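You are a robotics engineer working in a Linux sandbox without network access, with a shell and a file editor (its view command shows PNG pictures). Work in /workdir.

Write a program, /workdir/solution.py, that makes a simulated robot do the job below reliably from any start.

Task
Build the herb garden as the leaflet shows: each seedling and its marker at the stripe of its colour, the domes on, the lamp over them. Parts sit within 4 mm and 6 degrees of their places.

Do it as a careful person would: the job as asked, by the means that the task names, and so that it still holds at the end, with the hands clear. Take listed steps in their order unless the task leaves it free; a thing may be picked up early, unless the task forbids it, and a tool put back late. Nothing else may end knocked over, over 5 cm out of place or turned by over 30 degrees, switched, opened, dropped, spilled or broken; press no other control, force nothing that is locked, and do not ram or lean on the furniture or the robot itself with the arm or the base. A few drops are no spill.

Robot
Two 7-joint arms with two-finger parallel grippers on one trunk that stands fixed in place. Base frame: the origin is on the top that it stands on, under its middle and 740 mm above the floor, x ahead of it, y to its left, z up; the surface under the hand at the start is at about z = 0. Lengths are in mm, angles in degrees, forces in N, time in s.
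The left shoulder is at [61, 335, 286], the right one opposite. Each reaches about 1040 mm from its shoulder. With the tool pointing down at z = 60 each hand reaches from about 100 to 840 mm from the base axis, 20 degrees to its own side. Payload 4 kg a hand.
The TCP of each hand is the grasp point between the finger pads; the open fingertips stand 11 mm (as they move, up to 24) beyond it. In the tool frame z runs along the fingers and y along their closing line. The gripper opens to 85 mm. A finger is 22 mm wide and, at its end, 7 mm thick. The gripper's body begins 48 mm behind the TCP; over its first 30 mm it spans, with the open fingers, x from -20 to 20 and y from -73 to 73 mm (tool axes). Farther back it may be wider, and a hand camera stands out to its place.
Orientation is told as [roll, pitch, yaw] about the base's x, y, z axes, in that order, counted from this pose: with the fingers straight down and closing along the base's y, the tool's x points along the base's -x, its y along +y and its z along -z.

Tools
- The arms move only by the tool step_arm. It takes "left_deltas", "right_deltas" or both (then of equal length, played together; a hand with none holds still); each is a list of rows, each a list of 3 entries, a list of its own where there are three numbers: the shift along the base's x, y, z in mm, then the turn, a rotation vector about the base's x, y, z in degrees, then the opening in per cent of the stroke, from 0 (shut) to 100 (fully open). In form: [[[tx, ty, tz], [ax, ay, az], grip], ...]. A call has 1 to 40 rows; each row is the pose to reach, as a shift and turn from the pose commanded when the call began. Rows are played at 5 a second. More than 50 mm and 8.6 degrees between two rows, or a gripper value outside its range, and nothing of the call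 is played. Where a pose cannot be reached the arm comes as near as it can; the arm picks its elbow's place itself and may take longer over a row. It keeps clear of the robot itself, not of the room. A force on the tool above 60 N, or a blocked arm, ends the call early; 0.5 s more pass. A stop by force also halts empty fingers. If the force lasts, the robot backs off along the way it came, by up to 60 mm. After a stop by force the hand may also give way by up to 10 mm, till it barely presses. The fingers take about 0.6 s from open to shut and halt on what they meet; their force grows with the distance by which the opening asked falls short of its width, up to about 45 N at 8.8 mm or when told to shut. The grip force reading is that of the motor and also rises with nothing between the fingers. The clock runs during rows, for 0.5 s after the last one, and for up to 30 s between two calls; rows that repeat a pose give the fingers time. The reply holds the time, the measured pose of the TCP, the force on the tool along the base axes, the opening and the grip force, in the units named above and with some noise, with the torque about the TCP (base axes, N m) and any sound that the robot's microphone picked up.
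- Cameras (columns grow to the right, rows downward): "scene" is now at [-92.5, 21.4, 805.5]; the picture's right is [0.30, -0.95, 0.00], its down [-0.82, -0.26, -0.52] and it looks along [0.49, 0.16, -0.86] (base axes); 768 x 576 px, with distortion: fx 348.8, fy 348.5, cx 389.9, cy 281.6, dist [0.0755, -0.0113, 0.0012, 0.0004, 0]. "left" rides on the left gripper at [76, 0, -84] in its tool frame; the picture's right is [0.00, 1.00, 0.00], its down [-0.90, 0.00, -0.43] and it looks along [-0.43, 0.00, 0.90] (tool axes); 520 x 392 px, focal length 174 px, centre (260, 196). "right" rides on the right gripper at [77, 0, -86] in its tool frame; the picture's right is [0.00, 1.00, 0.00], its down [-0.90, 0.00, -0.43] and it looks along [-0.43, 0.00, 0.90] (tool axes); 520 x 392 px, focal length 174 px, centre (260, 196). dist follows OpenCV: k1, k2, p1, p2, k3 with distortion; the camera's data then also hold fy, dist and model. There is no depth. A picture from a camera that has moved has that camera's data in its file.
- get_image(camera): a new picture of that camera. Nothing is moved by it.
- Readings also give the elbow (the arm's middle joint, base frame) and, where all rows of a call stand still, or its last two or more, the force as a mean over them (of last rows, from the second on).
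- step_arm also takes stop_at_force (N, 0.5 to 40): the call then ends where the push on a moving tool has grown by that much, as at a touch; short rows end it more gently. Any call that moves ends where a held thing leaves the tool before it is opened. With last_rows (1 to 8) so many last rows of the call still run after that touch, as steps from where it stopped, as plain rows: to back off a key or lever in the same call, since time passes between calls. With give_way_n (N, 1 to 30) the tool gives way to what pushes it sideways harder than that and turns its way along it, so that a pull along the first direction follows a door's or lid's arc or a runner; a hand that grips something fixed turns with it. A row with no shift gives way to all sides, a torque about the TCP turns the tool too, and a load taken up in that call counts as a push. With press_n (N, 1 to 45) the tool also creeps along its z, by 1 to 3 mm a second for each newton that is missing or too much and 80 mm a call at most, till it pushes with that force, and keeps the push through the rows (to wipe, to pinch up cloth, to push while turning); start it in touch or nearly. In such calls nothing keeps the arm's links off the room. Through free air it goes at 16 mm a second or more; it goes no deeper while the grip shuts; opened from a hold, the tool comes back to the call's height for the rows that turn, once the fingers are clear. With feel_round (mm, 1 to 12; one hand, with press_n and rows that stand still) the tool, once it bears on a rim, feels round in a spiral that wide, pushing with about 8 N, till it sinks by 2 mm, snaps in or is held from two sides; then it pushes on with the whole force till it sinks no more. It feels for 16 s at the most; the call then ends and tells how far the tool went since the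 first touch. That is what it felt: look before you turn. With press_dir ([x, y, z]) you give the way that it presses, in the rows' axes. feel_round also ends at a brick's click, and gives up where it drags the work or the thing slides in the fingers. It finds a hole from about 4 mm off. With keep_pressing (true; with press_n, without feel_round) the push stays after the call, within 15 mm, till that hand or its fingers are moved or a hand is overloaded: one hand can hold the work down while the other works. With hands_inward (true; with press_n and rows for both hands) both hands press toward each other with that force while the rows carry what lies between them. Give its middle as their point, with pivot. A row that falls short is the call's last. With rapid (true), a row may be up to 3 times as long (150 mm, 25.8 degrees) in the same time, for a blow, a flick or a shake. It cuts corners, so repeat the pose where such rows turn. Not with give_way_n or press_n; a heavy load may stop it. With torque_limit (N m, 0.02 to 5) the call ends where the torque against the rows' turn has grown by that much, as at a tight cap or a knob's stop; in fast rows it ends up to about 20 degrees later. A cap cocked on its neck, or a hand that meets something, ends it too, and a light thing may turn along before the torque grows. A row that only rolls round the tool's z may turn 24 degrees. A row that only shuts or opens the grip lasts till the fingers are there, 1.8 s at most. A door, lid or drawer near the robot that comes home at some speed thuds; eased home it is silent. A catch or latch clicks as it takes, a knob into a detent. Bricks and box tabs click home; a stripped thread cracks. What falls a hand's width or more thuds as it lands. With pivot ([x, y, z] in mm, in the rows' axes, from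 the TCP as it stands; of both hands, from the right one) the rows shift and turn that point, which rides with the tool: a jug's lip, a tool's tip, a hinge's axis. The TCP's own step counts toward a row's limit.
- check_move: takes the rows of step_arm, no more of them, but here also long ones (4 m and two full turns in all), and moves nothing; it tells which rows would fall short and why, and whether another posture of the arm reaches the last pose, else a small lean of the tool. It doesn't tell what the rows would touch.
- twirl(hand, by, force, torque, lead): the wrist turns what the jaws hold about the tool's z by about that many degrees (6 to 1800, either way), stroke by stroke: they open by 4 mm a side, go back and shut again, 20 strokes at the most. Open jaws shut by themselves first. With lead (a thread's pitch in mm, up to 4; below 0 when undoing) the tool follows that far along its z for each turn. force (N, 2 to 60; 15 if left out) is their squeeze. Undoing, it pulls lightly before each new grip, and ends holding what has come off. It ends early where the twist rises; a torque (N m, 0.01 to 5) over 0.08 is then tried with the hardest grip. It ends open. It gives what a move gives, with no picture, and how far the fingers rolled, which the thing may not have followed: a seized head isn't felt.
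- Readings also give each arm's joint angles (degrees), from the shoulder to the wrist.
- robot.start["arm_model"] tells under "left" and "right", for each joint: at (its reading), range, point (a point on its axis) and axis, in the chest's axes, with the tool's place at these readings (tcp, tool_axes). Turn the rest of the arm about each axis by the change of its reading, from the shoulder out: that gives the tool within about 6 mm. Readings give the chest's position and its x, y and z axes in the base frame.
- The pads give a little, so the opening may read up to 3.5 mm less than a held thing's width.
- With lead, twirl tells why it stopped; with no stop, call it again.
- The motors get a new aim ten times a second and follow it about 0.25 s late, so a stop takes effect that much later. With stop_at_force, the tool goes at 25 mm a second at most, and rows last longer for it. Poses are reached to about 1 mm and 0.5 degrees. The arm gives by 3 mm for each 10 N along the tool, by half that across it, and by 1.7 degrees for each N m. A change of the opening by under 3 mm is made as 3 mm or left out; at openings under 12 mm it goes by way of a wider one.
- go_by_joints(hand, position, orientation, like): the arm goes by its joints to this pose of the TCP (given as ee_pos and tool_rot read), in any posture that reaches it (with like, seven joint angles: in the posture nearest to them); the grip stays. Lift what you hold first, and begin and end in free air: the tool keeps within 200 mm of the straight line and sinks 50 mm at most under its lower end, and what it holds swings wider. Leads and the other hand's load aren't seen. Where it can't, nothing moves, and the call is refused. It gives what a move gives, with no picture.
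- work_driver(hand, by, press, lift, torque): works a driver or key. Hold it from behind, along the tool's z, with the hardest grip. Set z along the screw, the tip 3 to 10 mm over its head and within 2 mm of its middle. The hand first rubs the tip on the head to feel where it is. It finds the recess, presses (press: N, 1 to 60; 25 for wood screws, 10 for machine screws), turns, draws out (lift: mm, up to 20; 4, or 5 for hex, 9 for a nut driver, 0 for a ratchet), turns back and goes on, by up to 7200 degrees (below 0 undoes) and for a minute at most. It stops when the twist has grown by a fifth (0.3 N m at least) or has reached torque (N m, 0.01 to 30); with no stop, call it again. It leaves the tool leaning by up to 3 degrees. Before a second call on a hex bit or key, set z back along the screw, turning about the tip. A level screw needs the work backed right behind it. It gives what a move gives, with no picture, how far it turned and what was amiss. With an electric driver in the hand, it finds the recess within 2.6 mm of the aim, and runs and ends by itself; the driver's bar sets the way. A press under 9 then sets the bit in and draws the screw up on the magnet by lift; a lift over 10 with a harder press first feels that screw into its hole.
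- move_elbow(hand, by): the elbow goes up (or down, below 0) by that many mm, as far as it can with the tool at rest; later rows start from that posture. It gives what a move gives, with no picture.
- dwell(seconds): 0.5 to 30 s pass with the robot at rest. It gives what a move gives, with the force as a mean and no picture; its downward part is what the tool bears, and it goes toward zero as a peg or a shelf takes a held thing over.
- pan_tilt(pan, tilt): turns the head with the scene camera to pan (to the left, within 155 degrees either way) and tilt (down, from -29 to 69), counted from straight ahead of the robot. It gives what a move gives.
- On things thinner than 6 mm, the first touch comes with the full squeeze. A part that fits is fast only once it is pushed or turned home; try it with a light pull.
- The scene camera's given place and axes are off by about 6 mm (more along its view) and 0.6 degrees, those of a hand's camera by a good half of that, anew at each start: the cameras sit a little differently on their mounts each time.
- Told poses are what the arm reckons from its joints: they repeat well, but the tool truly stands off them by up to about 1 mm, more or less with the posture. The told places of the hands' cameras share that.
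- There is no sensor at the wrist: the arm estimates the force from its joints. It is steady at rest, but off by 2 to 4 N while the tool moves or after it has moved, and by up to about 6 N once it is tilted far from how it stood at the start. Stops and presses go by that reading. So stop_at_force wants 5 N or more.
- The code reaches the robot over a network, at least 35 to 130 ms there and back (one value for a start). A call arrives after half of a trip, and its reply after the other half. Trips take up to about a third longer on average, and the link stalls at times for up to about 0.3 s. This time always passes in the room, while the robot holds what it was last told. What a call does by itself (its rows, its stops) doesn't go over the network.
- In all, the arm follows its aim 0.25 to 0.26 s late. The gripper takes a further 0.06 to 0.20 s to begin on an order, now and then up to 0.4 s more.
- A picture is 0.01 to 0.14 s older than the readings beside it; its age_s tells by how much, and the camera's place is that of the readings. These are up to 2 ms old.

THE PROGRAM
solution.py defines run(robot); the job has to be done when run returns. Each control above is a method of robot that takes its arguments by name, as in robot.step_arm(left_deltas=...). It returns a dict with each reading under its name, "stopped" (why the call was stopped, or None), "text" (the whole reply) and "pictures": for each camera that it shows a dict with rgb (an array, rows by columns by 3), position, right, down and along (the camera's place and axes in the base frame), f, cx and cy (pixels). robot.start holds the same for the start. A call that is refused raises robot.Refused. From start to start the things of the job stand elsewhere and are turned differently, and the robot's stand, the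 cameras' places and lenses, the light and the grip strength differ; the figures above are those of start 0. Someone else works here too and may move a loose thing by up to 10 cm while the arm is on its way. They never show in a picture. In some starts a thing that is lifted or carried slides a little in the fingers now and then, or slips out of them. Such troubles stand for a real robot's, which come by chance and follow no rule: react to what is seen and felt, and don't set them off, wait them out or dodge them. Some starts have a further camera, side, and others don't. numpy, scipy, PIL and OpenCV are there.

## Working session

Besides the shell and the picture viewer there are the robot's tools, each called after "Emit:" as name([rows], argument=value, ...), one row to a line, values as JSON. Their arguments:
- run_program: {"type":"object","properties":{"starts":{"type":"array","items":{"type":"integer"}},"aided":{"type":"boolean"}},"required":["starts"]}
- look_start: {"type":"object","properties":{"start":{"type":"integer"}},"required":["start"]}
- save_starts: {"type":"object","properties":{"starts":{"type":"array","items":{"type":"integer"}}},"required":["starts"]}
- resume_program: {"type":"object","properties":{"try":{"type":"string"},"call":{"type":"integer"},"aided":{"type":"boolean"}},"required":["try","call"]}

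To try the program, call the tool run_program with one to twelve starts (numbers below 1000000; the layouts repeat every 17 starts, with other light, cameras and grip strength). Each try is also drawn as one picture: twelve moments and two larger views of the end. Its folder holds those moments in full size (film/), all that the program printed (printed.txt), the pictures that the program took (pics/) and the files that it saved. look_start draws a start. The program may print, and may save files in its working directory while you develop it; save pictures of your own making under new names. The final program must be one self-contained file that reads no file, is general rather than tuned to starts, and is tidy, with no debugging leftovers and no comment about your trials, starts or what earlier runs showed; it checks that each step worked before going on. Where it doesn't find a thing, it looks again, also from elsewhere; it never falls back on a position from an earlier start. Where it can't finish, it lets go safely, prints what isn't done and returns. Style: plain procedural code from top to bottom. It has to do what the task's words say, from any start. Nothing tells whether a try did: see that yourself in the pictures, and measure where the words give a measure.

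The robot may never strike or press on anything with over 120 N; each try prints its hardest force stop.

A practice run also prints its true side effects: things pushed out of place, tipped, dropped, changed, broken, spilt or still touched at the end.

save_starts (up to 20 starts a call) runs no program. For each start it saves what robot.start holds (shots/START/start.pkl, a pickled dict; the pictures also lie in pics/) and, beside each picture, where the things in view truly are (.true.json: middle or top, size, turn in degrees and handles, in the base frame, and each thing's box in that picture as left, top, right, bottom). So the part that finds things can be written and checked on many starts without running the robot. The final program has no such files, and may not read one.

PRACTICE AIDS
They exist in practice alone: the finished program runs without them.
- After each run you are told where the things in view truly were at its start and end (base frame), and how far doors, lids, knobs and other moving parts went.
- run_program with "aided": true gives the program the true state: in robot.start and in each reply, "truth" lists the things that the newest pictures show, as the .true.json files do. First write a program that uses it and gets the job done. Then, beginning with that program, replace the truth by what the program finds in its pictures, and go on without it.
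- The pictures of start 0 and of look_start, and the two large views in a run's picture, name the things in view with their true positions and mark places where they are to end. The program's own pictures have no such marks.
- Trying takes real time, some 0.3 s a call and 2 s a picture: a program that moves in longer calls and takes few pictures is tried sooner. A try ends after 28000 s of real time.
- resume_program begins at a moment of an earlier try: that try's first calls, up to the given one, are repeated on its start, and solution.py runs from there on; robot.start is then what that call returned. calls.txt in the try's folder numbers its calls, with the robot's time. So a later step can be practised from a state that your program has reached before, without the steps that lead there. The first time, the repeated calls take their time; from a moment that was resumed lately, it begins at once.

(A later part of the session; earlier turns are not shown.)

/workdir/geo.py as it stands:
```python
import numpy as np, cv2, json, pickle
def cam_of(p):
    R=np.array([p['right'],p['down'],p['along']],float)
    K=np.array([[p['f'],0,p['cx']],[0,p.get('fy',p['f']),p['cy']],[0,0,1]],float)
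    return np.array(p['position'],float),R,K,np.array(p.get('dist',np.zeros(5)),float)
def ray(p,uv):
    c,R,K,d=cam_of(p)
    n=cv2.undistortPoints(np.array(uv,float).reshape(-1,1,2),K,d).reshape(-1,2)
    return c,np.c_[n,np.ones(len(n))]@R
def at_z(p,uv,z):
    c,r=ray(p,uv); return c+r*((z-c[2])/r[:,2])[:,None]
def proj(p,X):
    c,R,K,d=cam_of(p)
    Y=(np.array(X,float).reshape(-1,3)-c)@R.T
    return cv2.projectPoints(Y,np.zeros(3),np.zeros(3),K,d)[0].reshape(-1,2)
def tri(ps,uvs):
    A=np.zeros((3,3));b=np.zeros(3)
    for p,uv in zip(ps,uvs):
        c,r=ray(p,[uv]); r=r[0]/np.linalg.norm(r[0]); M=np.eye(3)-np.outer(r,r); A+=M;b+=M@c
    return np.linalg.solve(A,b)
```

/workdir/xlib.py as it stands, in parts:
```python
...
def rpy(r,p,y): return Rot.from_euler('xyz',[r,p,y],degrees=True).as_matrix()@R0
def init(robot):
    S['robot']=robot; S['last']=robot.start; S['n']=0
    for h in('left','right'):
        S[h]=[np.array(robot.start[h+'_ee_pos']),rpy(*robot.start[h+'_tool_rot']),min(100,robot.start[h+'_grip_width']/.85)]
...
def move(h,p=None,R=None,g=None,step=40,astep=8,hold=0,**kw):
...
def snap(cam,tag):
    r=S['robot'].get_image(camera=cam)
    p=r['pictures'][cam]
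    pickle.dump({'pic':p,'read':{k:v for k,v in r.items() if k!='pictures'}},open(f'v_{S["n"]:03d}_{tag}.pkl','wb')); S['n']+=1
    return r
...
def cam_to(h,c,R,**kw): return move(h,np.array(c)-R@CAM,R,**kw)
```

View /workdir/runs/003_start1/film.png

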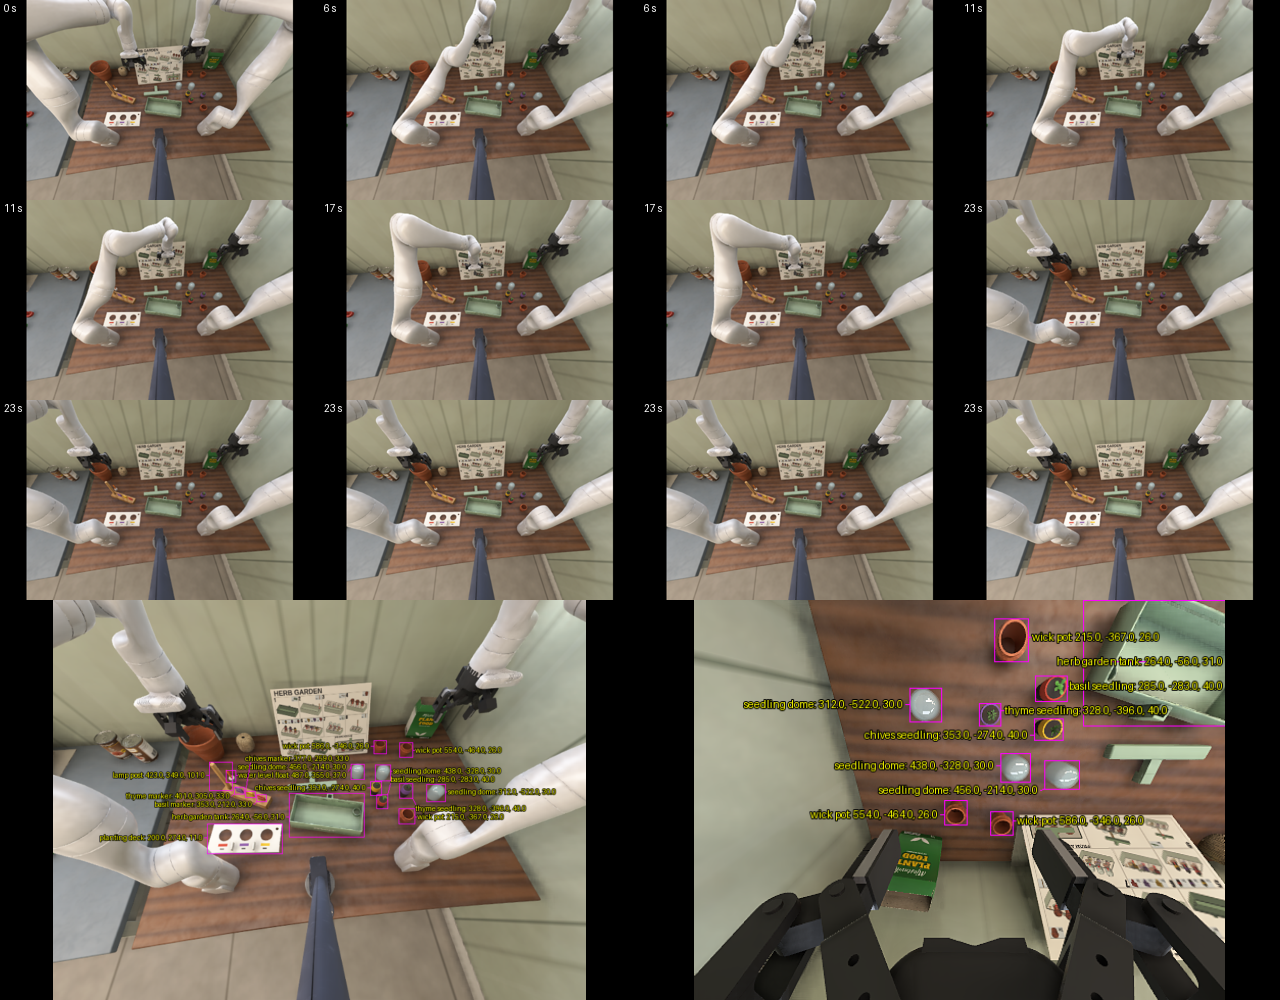

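```bash
cd /workdir; python3 -c "
from geo import *
import glob
fs=sorted(glob.glob('runs/003_start1/v_*leaf.pkl'))
ims=[cv2.resize(pickle.load(open(f,'rb'))['pic']['rgb'][::-1,::-1,::-1][120:],None,fx=1.6,fy=1.6,interpolation=cv2.INTER_CUBIC) for f in fs]
sel=[0,2,6,5,9,11]
cv2.imwrite('tmp/a.png',np.vstack([np.hstack([ims[sel[2*i]],ims[sel[2*i+1]]]) for i in range(3)]))
"
```

```text
(no output)
```

View /workdir/tmp/a.png

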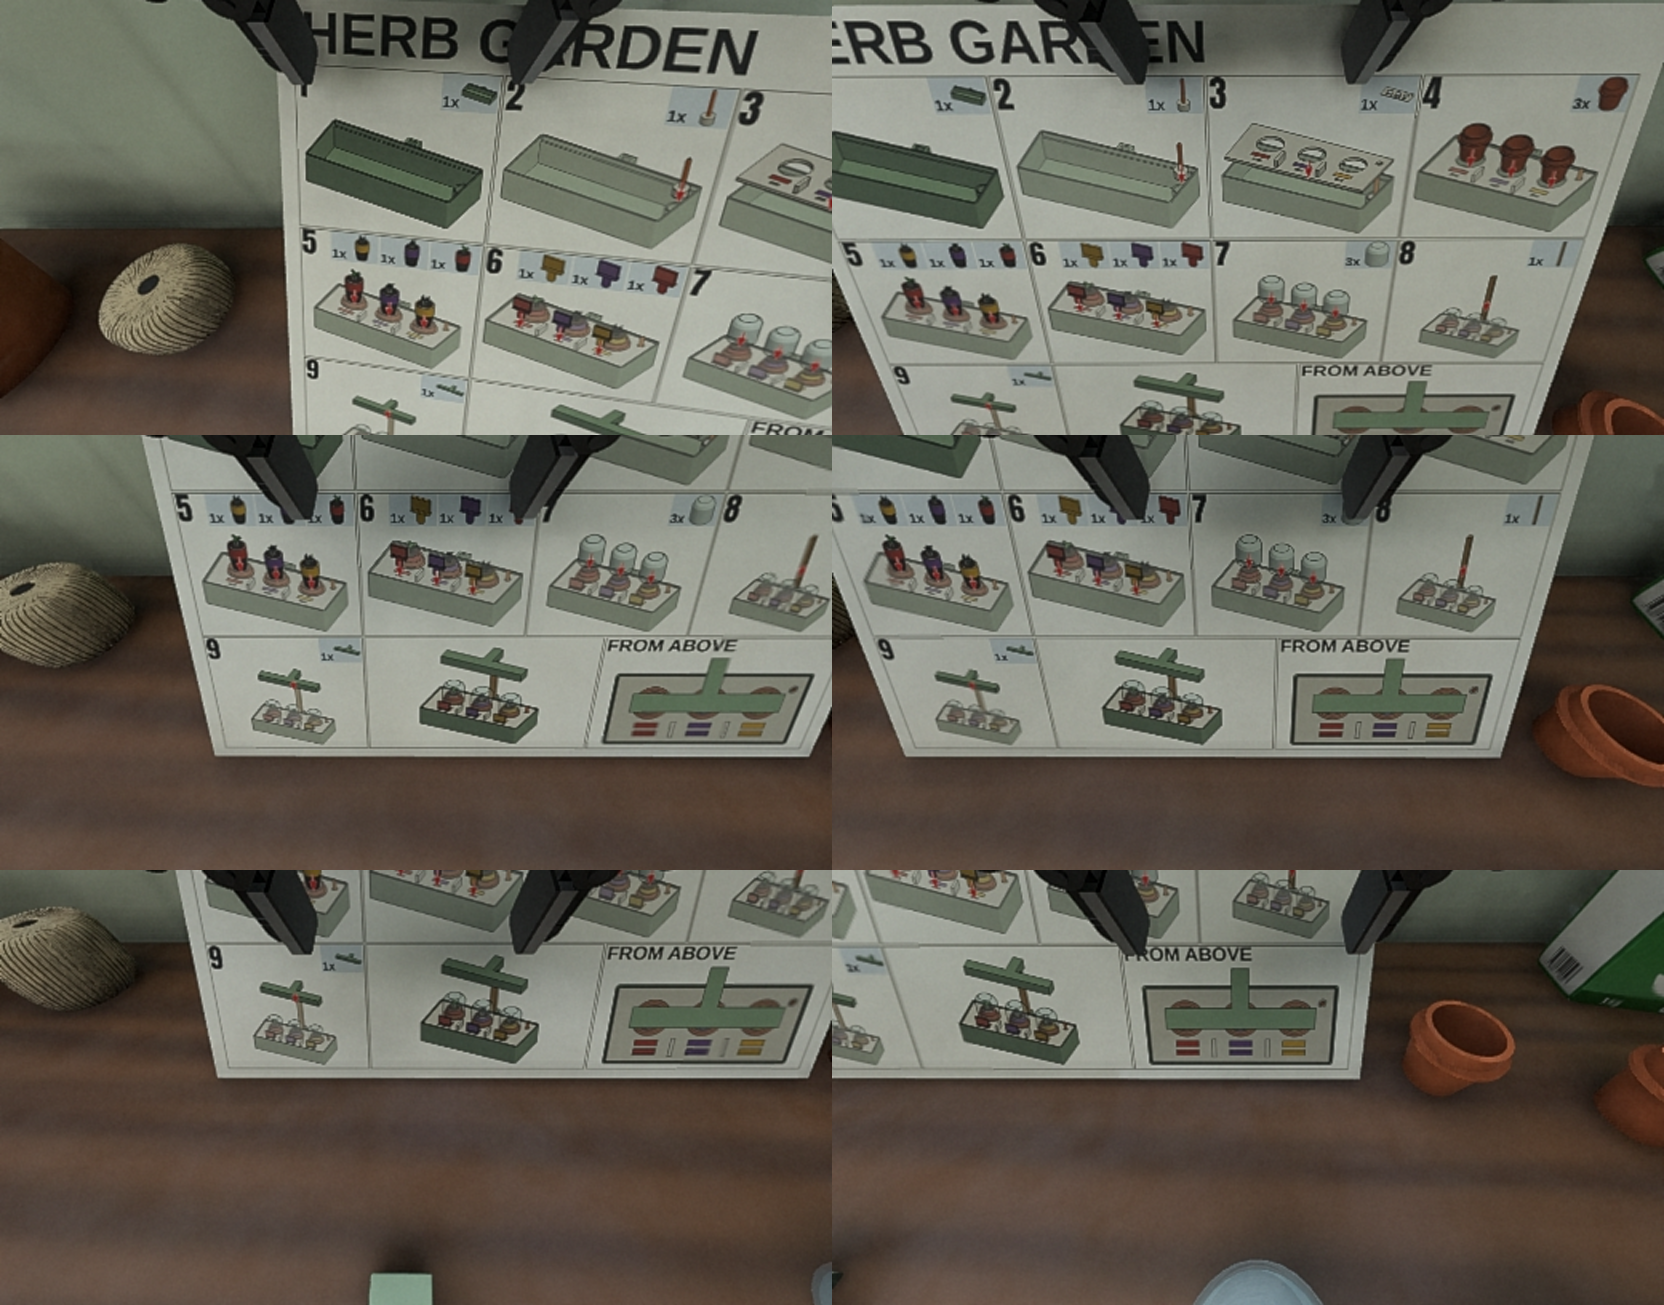

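```bash
cd /workdir; cat xlib.py > solution.py; cat >> solution.py <<'EOF'
def view(h,target,dist,az,el,tag,row=130):
    # camera at azimuth az (direction it looks), el degrees from straight down; target on picture row
    off=np.degrees(np.arctan((196-row)/174.))
    pitch=-(el+off-25.4)
    R=rpy(0,pitch,az)
    d=np.array([np.sin(np.radians(el))*np.cos(np.radians(az)),np.sin(np.radians(el))*np.sin(np.radians(az)),-np.cos(np.radians(el))])
    cam_to(h,np.array(target)-d*dist,R); snap(h,tag)
def run(robot):
    init(robot)
    move('right',[400,-450,350])
    # deck
    view('left',[200,274,4],170,0,0,'deck')
    view('left',[200,354,4],140,0,0,'deck')
    view('left',[200,194,4],140,0,0,'deck')
    view('left',[260,274,4],170,-60,30,'deck')
    move('left',[300,274,300],rpy(0,0,0))
    view('left',[377,259,40],150,-27,20,'rack')
    view('left',[377,259,40],150,-27,50,'rack')
    move('left',[380,200,330],rpy(0,0,-27))
    view('left',[423,349,196],130,-27,5,'post')
    view('left',[487,355,60],260,-27,0,'float')
    move('left',[380,100,330],rpy(0,0,0))
    view('left',[264,-56,60],200,-14,0,'tank')
    view('left',[264,-56,60],170,-14,30,'tank')
    view('left',[270,-160,60],130,-14,0,'tank')
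    view('left',[270,-160,60],150,-60,30,'tank')
    view('left',[335,-75,60],120,-14,0,'tank')
    view('left',[430,-50,20],150,0,0,'lamp')
    view('left',[430,-50,20],160,-60,35,'lamp')
    move('left',[400,300,350],rpy(0,0,0))
    view('right',[312,-522,50],140,0,0,'dome')
    view('right',[312,-522,30],160,-20,45,'dome')
    view('right',[328,-396,60],140,0,0,'seed')
    view('right',[320,-280,60],140,0,0,'seed')
    view('right',[320,-280,40],170,30,50,'seed')
    view('right',[215,-367,50],140,0,0,'pot')
    view('right',[570,-400,30],170,0,55,'pot')
    move('right',[400,-450,350],rpy(0,0,0))
EOF
```

```text
(no output)
```

Emit:
run_program(starts=[1])

```text
start 1: the program ran to its end; ended at 57 s after 50 calls; force stops 0; side effects: pressed on lean to west with the arm or base; picture: runs/004_start1/film.png
truly, at the start (base frame, mm): herb garden tank middle [264.0, -56.0, 31.0], turned -104.0 degrees; water level float middle [487.0, 355.0, 37.0], turned 94.0 degrees; planting deck middle [200.0, 274.0, 11.0], turned -96.0 degrees; wick pot middle [215.0, -367.0, 26.0], turned -67.0 degrees; basil seedling middle [285.0, -283.0, 40.0], turned -118.0 degrees; basil marker middle [353.0, 212.0, 33.0], turned -117.0 degrees; seedling dome middle [456.0, -214.0, 30.0], turned -97.0 degrees; wick pot middle [586.0, -346.0, 26.0], turned 109.0 degrees; thyme seedling middle [328.0, -396.0, 40.0], turned -28.0 degrees; thyme marker middle [401.0, 305.0, 33.0], turned -117.0 degrees; seedling dome middle [438.0, -328.0, 30.0], turned -83.0 degrees; wick pot middle [554.0, -464.0, 26.0], turned 124.0 degrees; chives seedling middle [353.0, -274.0, 40.0], turned -18.0 degrees; chives marker middle [377.0, 259.0, 33.0], turned -117.0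 degrees; seedling dome middle [312.0, -522.0, 30.0], turned -121.0 degrees; lamp post middle [423.0, 349.0, 101.0], turned -117.0 degrees
truly, at the end (base frame, mm): herb garden tank middle [264.0, -56.0, 31.0], turned -104.0 degrees; water level float middle [487.0, 355.0, 37.0], turned 94.0 degrees; planting deck middle [200.0, 274.0, 11.0], turned -96.0 degrees; wick pot middle [215.0, -367.0, 26.0], turned -67.0 degrees; basil seedling middle [285.0, -283.0, 40.0], turned -118.0 degrees; basil marker middle [353.0, 212.0, 33.0], turned -117.0 degrees; seedling dome middle [456.0, -214.0, 30.0], turned -97.0 degrees; wick pot middle [586.0, -346.0, 26.0], turned 109.0 degrees; thyme seedling middle [328.0, -396.0, 40.0], turned -28.0 degrees; thyme marker middle [401.0, 305.0, 33.0], turned -117.0 degrees; seedling dome middle [438.0, -328.0, 30.0], turned -83.0 degrees; wick pot middle [554.0, -464.0, 26.0], turned 124.0 degrees; chives seedling middle [353.0, -274.0, 40.0], turned -18.0 degrees; chives marker middle [377.0, 259.0, 33.0], turned -117.0 degrees; seedling dome middle [312.0, -522.0, 30.0], turned -121.0 degrees; lamp post middle [423.0, 349.0, 101.0], turned -117.0 degrees
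ist_force: [-2.3, 0.0, -1.7]
left_moment: [-0.18, -0.44, 0.0]
left_grip_width: 85.2
left_gripper_force: 0.1
left_joint angles: [-57.5, 22.2, -86.8, 92.7, 22.2, 86.1, 149.3]
left_elbow: [133.0, 464.9, 678.1]
right_ee_pos: [349.7, -283.8, 128.3]
right_tool_rot: [3.4, -19.8, 13.9]
right_wrist_force: [0.0, 0.1, -0.6]
right_moment: [0.08, 0.12, 0.4]
right_grip_width: 85.2
right_gripper_force: 0.1
right_joint angles: [-60.0, 35.5, -86.3, 145.1, 78.2, 34.3, 107.3]
right_elbow: [170.2, -543.0, 631.7]
right hand out of reach, approached as far as the arm can: row 5 (row 5: joint 4 at its end (1 is at the shoulder); short by 13.0 mm and 8.0 degrees)
right joints allow a turn about the tool's z of: [360.0, -70.0]
chest position: [0.0, -0.1, 285.8]
chest axes: [[1.0, -0.0001, 0.0], [0.0001, 1.0, 0.0], [0.0, 0.0, 1.0]]
head pan, tilt: [-6.1, 60.7]
right t 50.5 to [ 284.4 -367.    99.1] err [ 0.2  0.  -0.2] [ 0.3 -0.   0.1] F [-0.8, 0.2, 0.3] w 85.2 0.0 [-62.2, 43.7, -80.0, 136.7, 54.0, 54.7, 123.6] None []
right t 53.9 to [ 545.  -400.   132.2] err [-16.2   3.7  -5.2] [1.  4.3 0.3] F [-0.3, 1.5, -3.7] w 85.2 0.0 [-64.2, 68.5, -83.4, 140.0, 130.8, 62.9, 85.6] stopped in row 7 (right hand): the arm was blocked (upper arm on something outside); the commanded pose is now the measured one []
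t: 53.9
left_ee_pos: [400.5, 299.4, 350.2]
left_tool_rot: [-0.1, -0.1, 0.1]
left_wrist_force: [-1.5, -1.5, -0.5]
left_moment: [0.31, -0.33, -0.04]
left_grip_width: 85.2
left_gripper_force: 0.0
left_joint angles: [-57.5, 22.2, -86.8, 92.8, 22.2, 86.1, 149.4]
left_elbow: [132.9, 465.1, 678.0]
right_ee_pos: [528.8, -396.3, 127.0]
right_tool_rot: [1.5, -46.1, -0.8]
right_wrist_force: [-0.3, 1.5, -3.7]
right_moment: [0.06, 0.04, 0.12]
right_grip_width: 85.2
right_gripper_force: 0.0
right_joint angles: [-64.2, 68.5, -83.4, 140.0, 130.8, 62.9, 85.6]
right_elbow: [220.0, -685.0, 446.0]
right joints allow a turn about the tool's z of: [290.0, -150.0]
the right upper arm leant on something, up to 260 N
chest position: [0.1, -0.4, 285.8]
chest axes: [[1.0, 0.0001, -0.0001], [-0.0001, 1.0, 0.0003], [0.0001, -0.0003, 1.0]]
head pan, tilt: [-6.1, 60.7]
hardest press of base, trunk or arm so far: 258 N
stops so far: 1
stopped in row 7 (right hand): the arm was blocked (upper arm on something outside); the commanded pose is now the measured one
right t 56.6 to [ 400. -450.  350.] err [ 0.4 -0.8  1.5] [ 0.2 -0.7  0.6] F [-0.9, 0.9, 1.5] w 85.2 0.0 [-72.7, 44.0, -107.0, 90.0, 42.8, 101.0, 150.9] None []
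```

```bash
cd /workdir; grep -E "^(left|right) t" runs/004_start1/printed.txt | cut -c1-220; cat > mont.py <<'EOF'
import sys,glob,pickle,cv2,numpy as np
def mont(ims,out,cols=2):
    h=max(i.shape[0] for i in ims); w=max(i.shape[1] for i in ims)
    ims=[cv2.copyMakeBorder(i,0,h-i.shape[0],0,w-i.shape[1],cv2.BORDER_CONSTANT) for i in ims]
    while len(ims)%cols: ims.append(ims[0]*0)
    cv2.imwrite(out,np.vstack([np.hstack(ims[i:i+cols]) for i in range(0,len(ims),cols)]))
def load(d,i): return pickle.load(open(glob.glob(f'{d}/v_{i:03d}_*.pkl')[0],'rb'))['pic']
if __name__=='__main__':
    d=sys.argv[1]; out=sys.argv[2]; sc=float(sys.argv[3])
    ims=[]
    for i in sys.argv[4:]:
        im=load(d,int(i))['rgb'][:300,:,::-1]
        im=cv2.resize(im,None,fx=sc,fy=sc,interpolation=cv2.INTER_CUBIC); cv2.putText(im,i,(5,25),0,.8,(0,255,255),2); ims.append(im)
    mont(ims,out)
EOF
python3 mont.py runs/004_start1 tmp/a.png 1.7 0 1 2 3 4 5;python3 mont.py runs/004_start1 tmp/b.png 1.7 6 7 8 9 10 11; python3 mont.py runs/004_start1 tmp/c.png 1.7 12 13 14 15 16 17;python3 mont.py runs/004_start1 tmp/d.png 1.7 18 19 20 21
```

```text
right t 1.8 to [ 400. -450.  350.] err [-0.7 -0.5 -0.4] [ 0.2 -0.2  0. ] F [0.2, -0.2, 0.1] w 85.2 0.1 [-76.7, 32.2, -93.6, 90.0, 32.0, 91.6, 163.7] None []
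left t 4.0 to [269.4 274.   83.1] err [-1.4  0.   0.4] [-0.2 -0.  -0.1] F [0.4, 2.6, -0.9] w 85.2 0.1 [-10.1, 20.8, -28.9, 140.8, 19.0, 26.4, 145.2] None []
left t 5.2 to [269.4 354.   53.1] err [-0.6 -0.6 -0.5] [-0.3 -0.  -0.2] F [-1.8, 0.9, -1.5] w 85.2 0.1 [-22.9, 26.3, -21.2, 143.8, 30.1, 18.6, 154.2] None []
left t 6.7 to [269.4 194.   53.1] err [ 0.  -0.7  0.1] [ 0.1 -0.1 -0.1] F [-1.1, 1.7, -1.1] w 85.2 0.0 [12.5, 28.4, -22.9, 137.4, 22.9, 21.7, 125.1] None []
left t 8.5 to [270.3 256.2 107.2] err [ -0.7 -44.5 -39.1] [11.3 19.3 41.9] F [-1.7, -0.7, 0.1] w 85.2 0.1 [-11.3, 28.8, -49.3, 145.0, 62.8, 22.1, 103.4] None []
left t 10.6 to [300. 274. 300.] err [-0.3  0.   0.9] [-0.4 -0.1  0.1] F [-0.6, 0.0, 0.8] w 85.2 0.1 [-75.9, 25.2, -114.7, 113.3, 23.0, 78.4, 134.2] None []
left t 12.3 to [417.1 238.6 119.3] err [-0.2 -0.4  0.5] [-0.   0.4 -0.2] F [-0.9, 2.9, -0.6] w 85.2 0.1 [-37.8, 35.9, -68.2, 129.5, 63.2, 35.5, 132.4] None []
left t 14.4 to [376.4 259.3 131.1] err [ 22.7 -11.7  -5.8] [ 7.4 14.8 -0.1] F [-1.5, 1.2, -0.5] w 85.2 0.0 [-46.2, 30.4, -67.0, 145.0, 111.8, 21.3, 88.7] None []
left t 18.5 to [380. 200. 330.] err [0.7 0.5 0.1] [0.  0.  0.1] F [-0.5, 2.5, -0.8] w 85.2 0.0 [-38.7, 27.4, -89.9, 95.2, 27.5, 85.3, 153.3] None []
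left t 20.7 to [481.6 319.2 241. ] err [ 0.  -0.4  1.1] [0.  0.1 0. ] F [-0.9, 0.4, 0.3] w 85.2 0.1 [-43.9, 41.6, -79.4, 94.6, 41.7, 79.3, 165.7] None []
left t 22.5 to [548.8 323.5 229.1] err [0.6 0.7 1.3] [0.1 0.  0.1] F [-0.3, 0.2, 0.2] w 85.2 0.1 [-31.5, 49.2, -70.9, 77.5, 45.3, 89.0, 170.4] None []
left t 24.8 to [380. 100. 330.] err [-0.3 -0.1  0.8] [-0.1  0.2  0.1] F [-1.9, 1.0, -0.6] w 85.2 0.1 [-11.8, 25.8, -71.7, 87.4, 24.3, 84.6, 119.4] None []
left t 26.7 to [331.3 -72.8 169.1] err [ 0.2 -0.4 -0. ] [0.4 0.1 0.1] F [0.7, 0.1, -1.5] w 85.2 0.0 [22.6, 48.1, -60.0, 84.8, 38.0, 73.7, 107.6] None []
left t 28.1 to [283.9 -61.  163.2] err [0.5 0.7 0.5] [ 0.1  0.1 -0.1] F [-2.5, 0.6, -0.1] w 85.2 0.1 [43.7, 28.9, -42.8, 114.1, 59.8, 51.1, 70.4] None []
left t 29.6 to [ 337.3 -176.8   99.1] err [0.3 0.4 1. ] [0.3 0.2 0.1] F [-2.8, -0.1, -1.0] w 85.2 0.1 [37.5, 59.8, -51.2, 67.7, 40.3, 73.6, 108.5] None []
left t 32.3 to [ 285.3 -186.5  145.9] err [ 0.4  0.2 -0.3] [-0.1 -0.1 -0. ] F [-2.9, 2.2, -1.0] w 85.2 0.0 [33.7, 42.9, -54.8, 104.1, 70.4, 41.4, 114.3] None []
left t 34.4 to [402.3 -91.8  89.1] err [ 0.8  0.6 -0.3] [-0.1  0.1  0.2] F [-0.6, 0.5, -0.1] w 85.2 0.2 [24.6, 57.4, -51.2, 77.0, 40.9, 68.7, 115.2] None []
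left t 35.6 to [499.4 -50.   79.1] err [ 0.6  0.4 -0.2] [-0.   0.3  0.1] F [0.0, -0.4, -0.6] w 85.2 0.1 [18.5, 60.8, -47.7, 67.6, 39.0, 71.2, 116.0] None []
left t 38.0 to [438.6 -64.9 116.4] err [-0.   0.1 -0. ] [-0.2 -0.   0. ] F [-2.1, 1.4, -1.3] w 85.2 0.0 [7.1, 43.3, -50.5, 113.2, 81.3, 22.0, 125.8] None []
left t 40.9 to [400. 300. 350.] err [ 0.3 -0.1  0.3] [-0.3 -0.2  0.2] F [0.4, 0.7, -2.7] w 85.2 0.2 [-57.9, 22.2, -87.0, 92.8, 22.0, 85.9, 149.5] None []
right t 42.8 to [ 381.4 -522.    99.1] err [-0.8  0.7 -0.5] [ 0.1  0.1 -0. ] F [-1.1, 1.5, 0.4] w 85.2 0.1 [-72.5, 54.3, -73.8, 111.8, 57.2, 68.9, 153.8] None []
right t 44.7 to [ 312.2 -522.1  127.9] err [21.1 -1.1 -7.9] [ 2.6 13.3  5.7] F [-0.4, -0.7, 0.5] w 85.2 0.0 [-102.1, 47.5, -86.0, 145.1, 97.0, 40.9, 110.8] None []
right t 46.4 to [ 397.4 -396.   109.1] err [0.6 0.4 0.2] [-0.1  0.3  0.1] F [0.6, -1.0, 1.5] w 85.2 0.0 [-56.1, 52.0, -76.3, 115.8, 54.5, 67.7, 134.2] None []
right t 47.5 to [ 389.4 -280.   109.1] err [0.4 0.6 1. ] [-0.4  0.1  0.1] F [-0.1, -0.1, 0.7] w 85.2 0.1 [-38.0, 49.4, -74.9, 117.8, 52.0, 63.8, 116.8] None []
right t 49.1 to [ 306.1 -288.   144. ] err [ 43.6   4.2 -15.7] [ -6.9  24.9 -14. ] F [0.0, 0.1, -0.6] w 85.2 0.1 [-60.0, 35.5, -86.3, 145.1, 78.2, 34.3, 107.3] None []
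right t 50.5 to [ 284.4 -367.    99.1] err [ 0.2  0.  -0.2] [ 0.3 -0.   0.1] F [-0.8, 0.2, 0.3] w 85.2 0.0 [-62.2, 43.7, -80.0, 136.7, 54.0, 54.7, 123.6] None []
right t 53.9 to [ 545.  -400.   132.2] err [-16.2   3.7  -5.2] [1.  4.3 0.3] F [-0.3, 1.5, -3.7] w 85.2 0.0 [-64.2, 68.5, -83.4, 140.0, 130.8, 62.9, 85.6] stopped in row 7 (right hand): the arm was blocked (upper arm on 
right t 56.6 to [ 400. -450.  350.] err [ 0.4 -0.8  1.5] [ 0.2 -0.7  0.6] F [-0.9, 0.9, 1.5] w 85.2 0.0 [-72.7, 44.0, -107.0, 90.0, 42.8, 101.0, 150.9] None []
```

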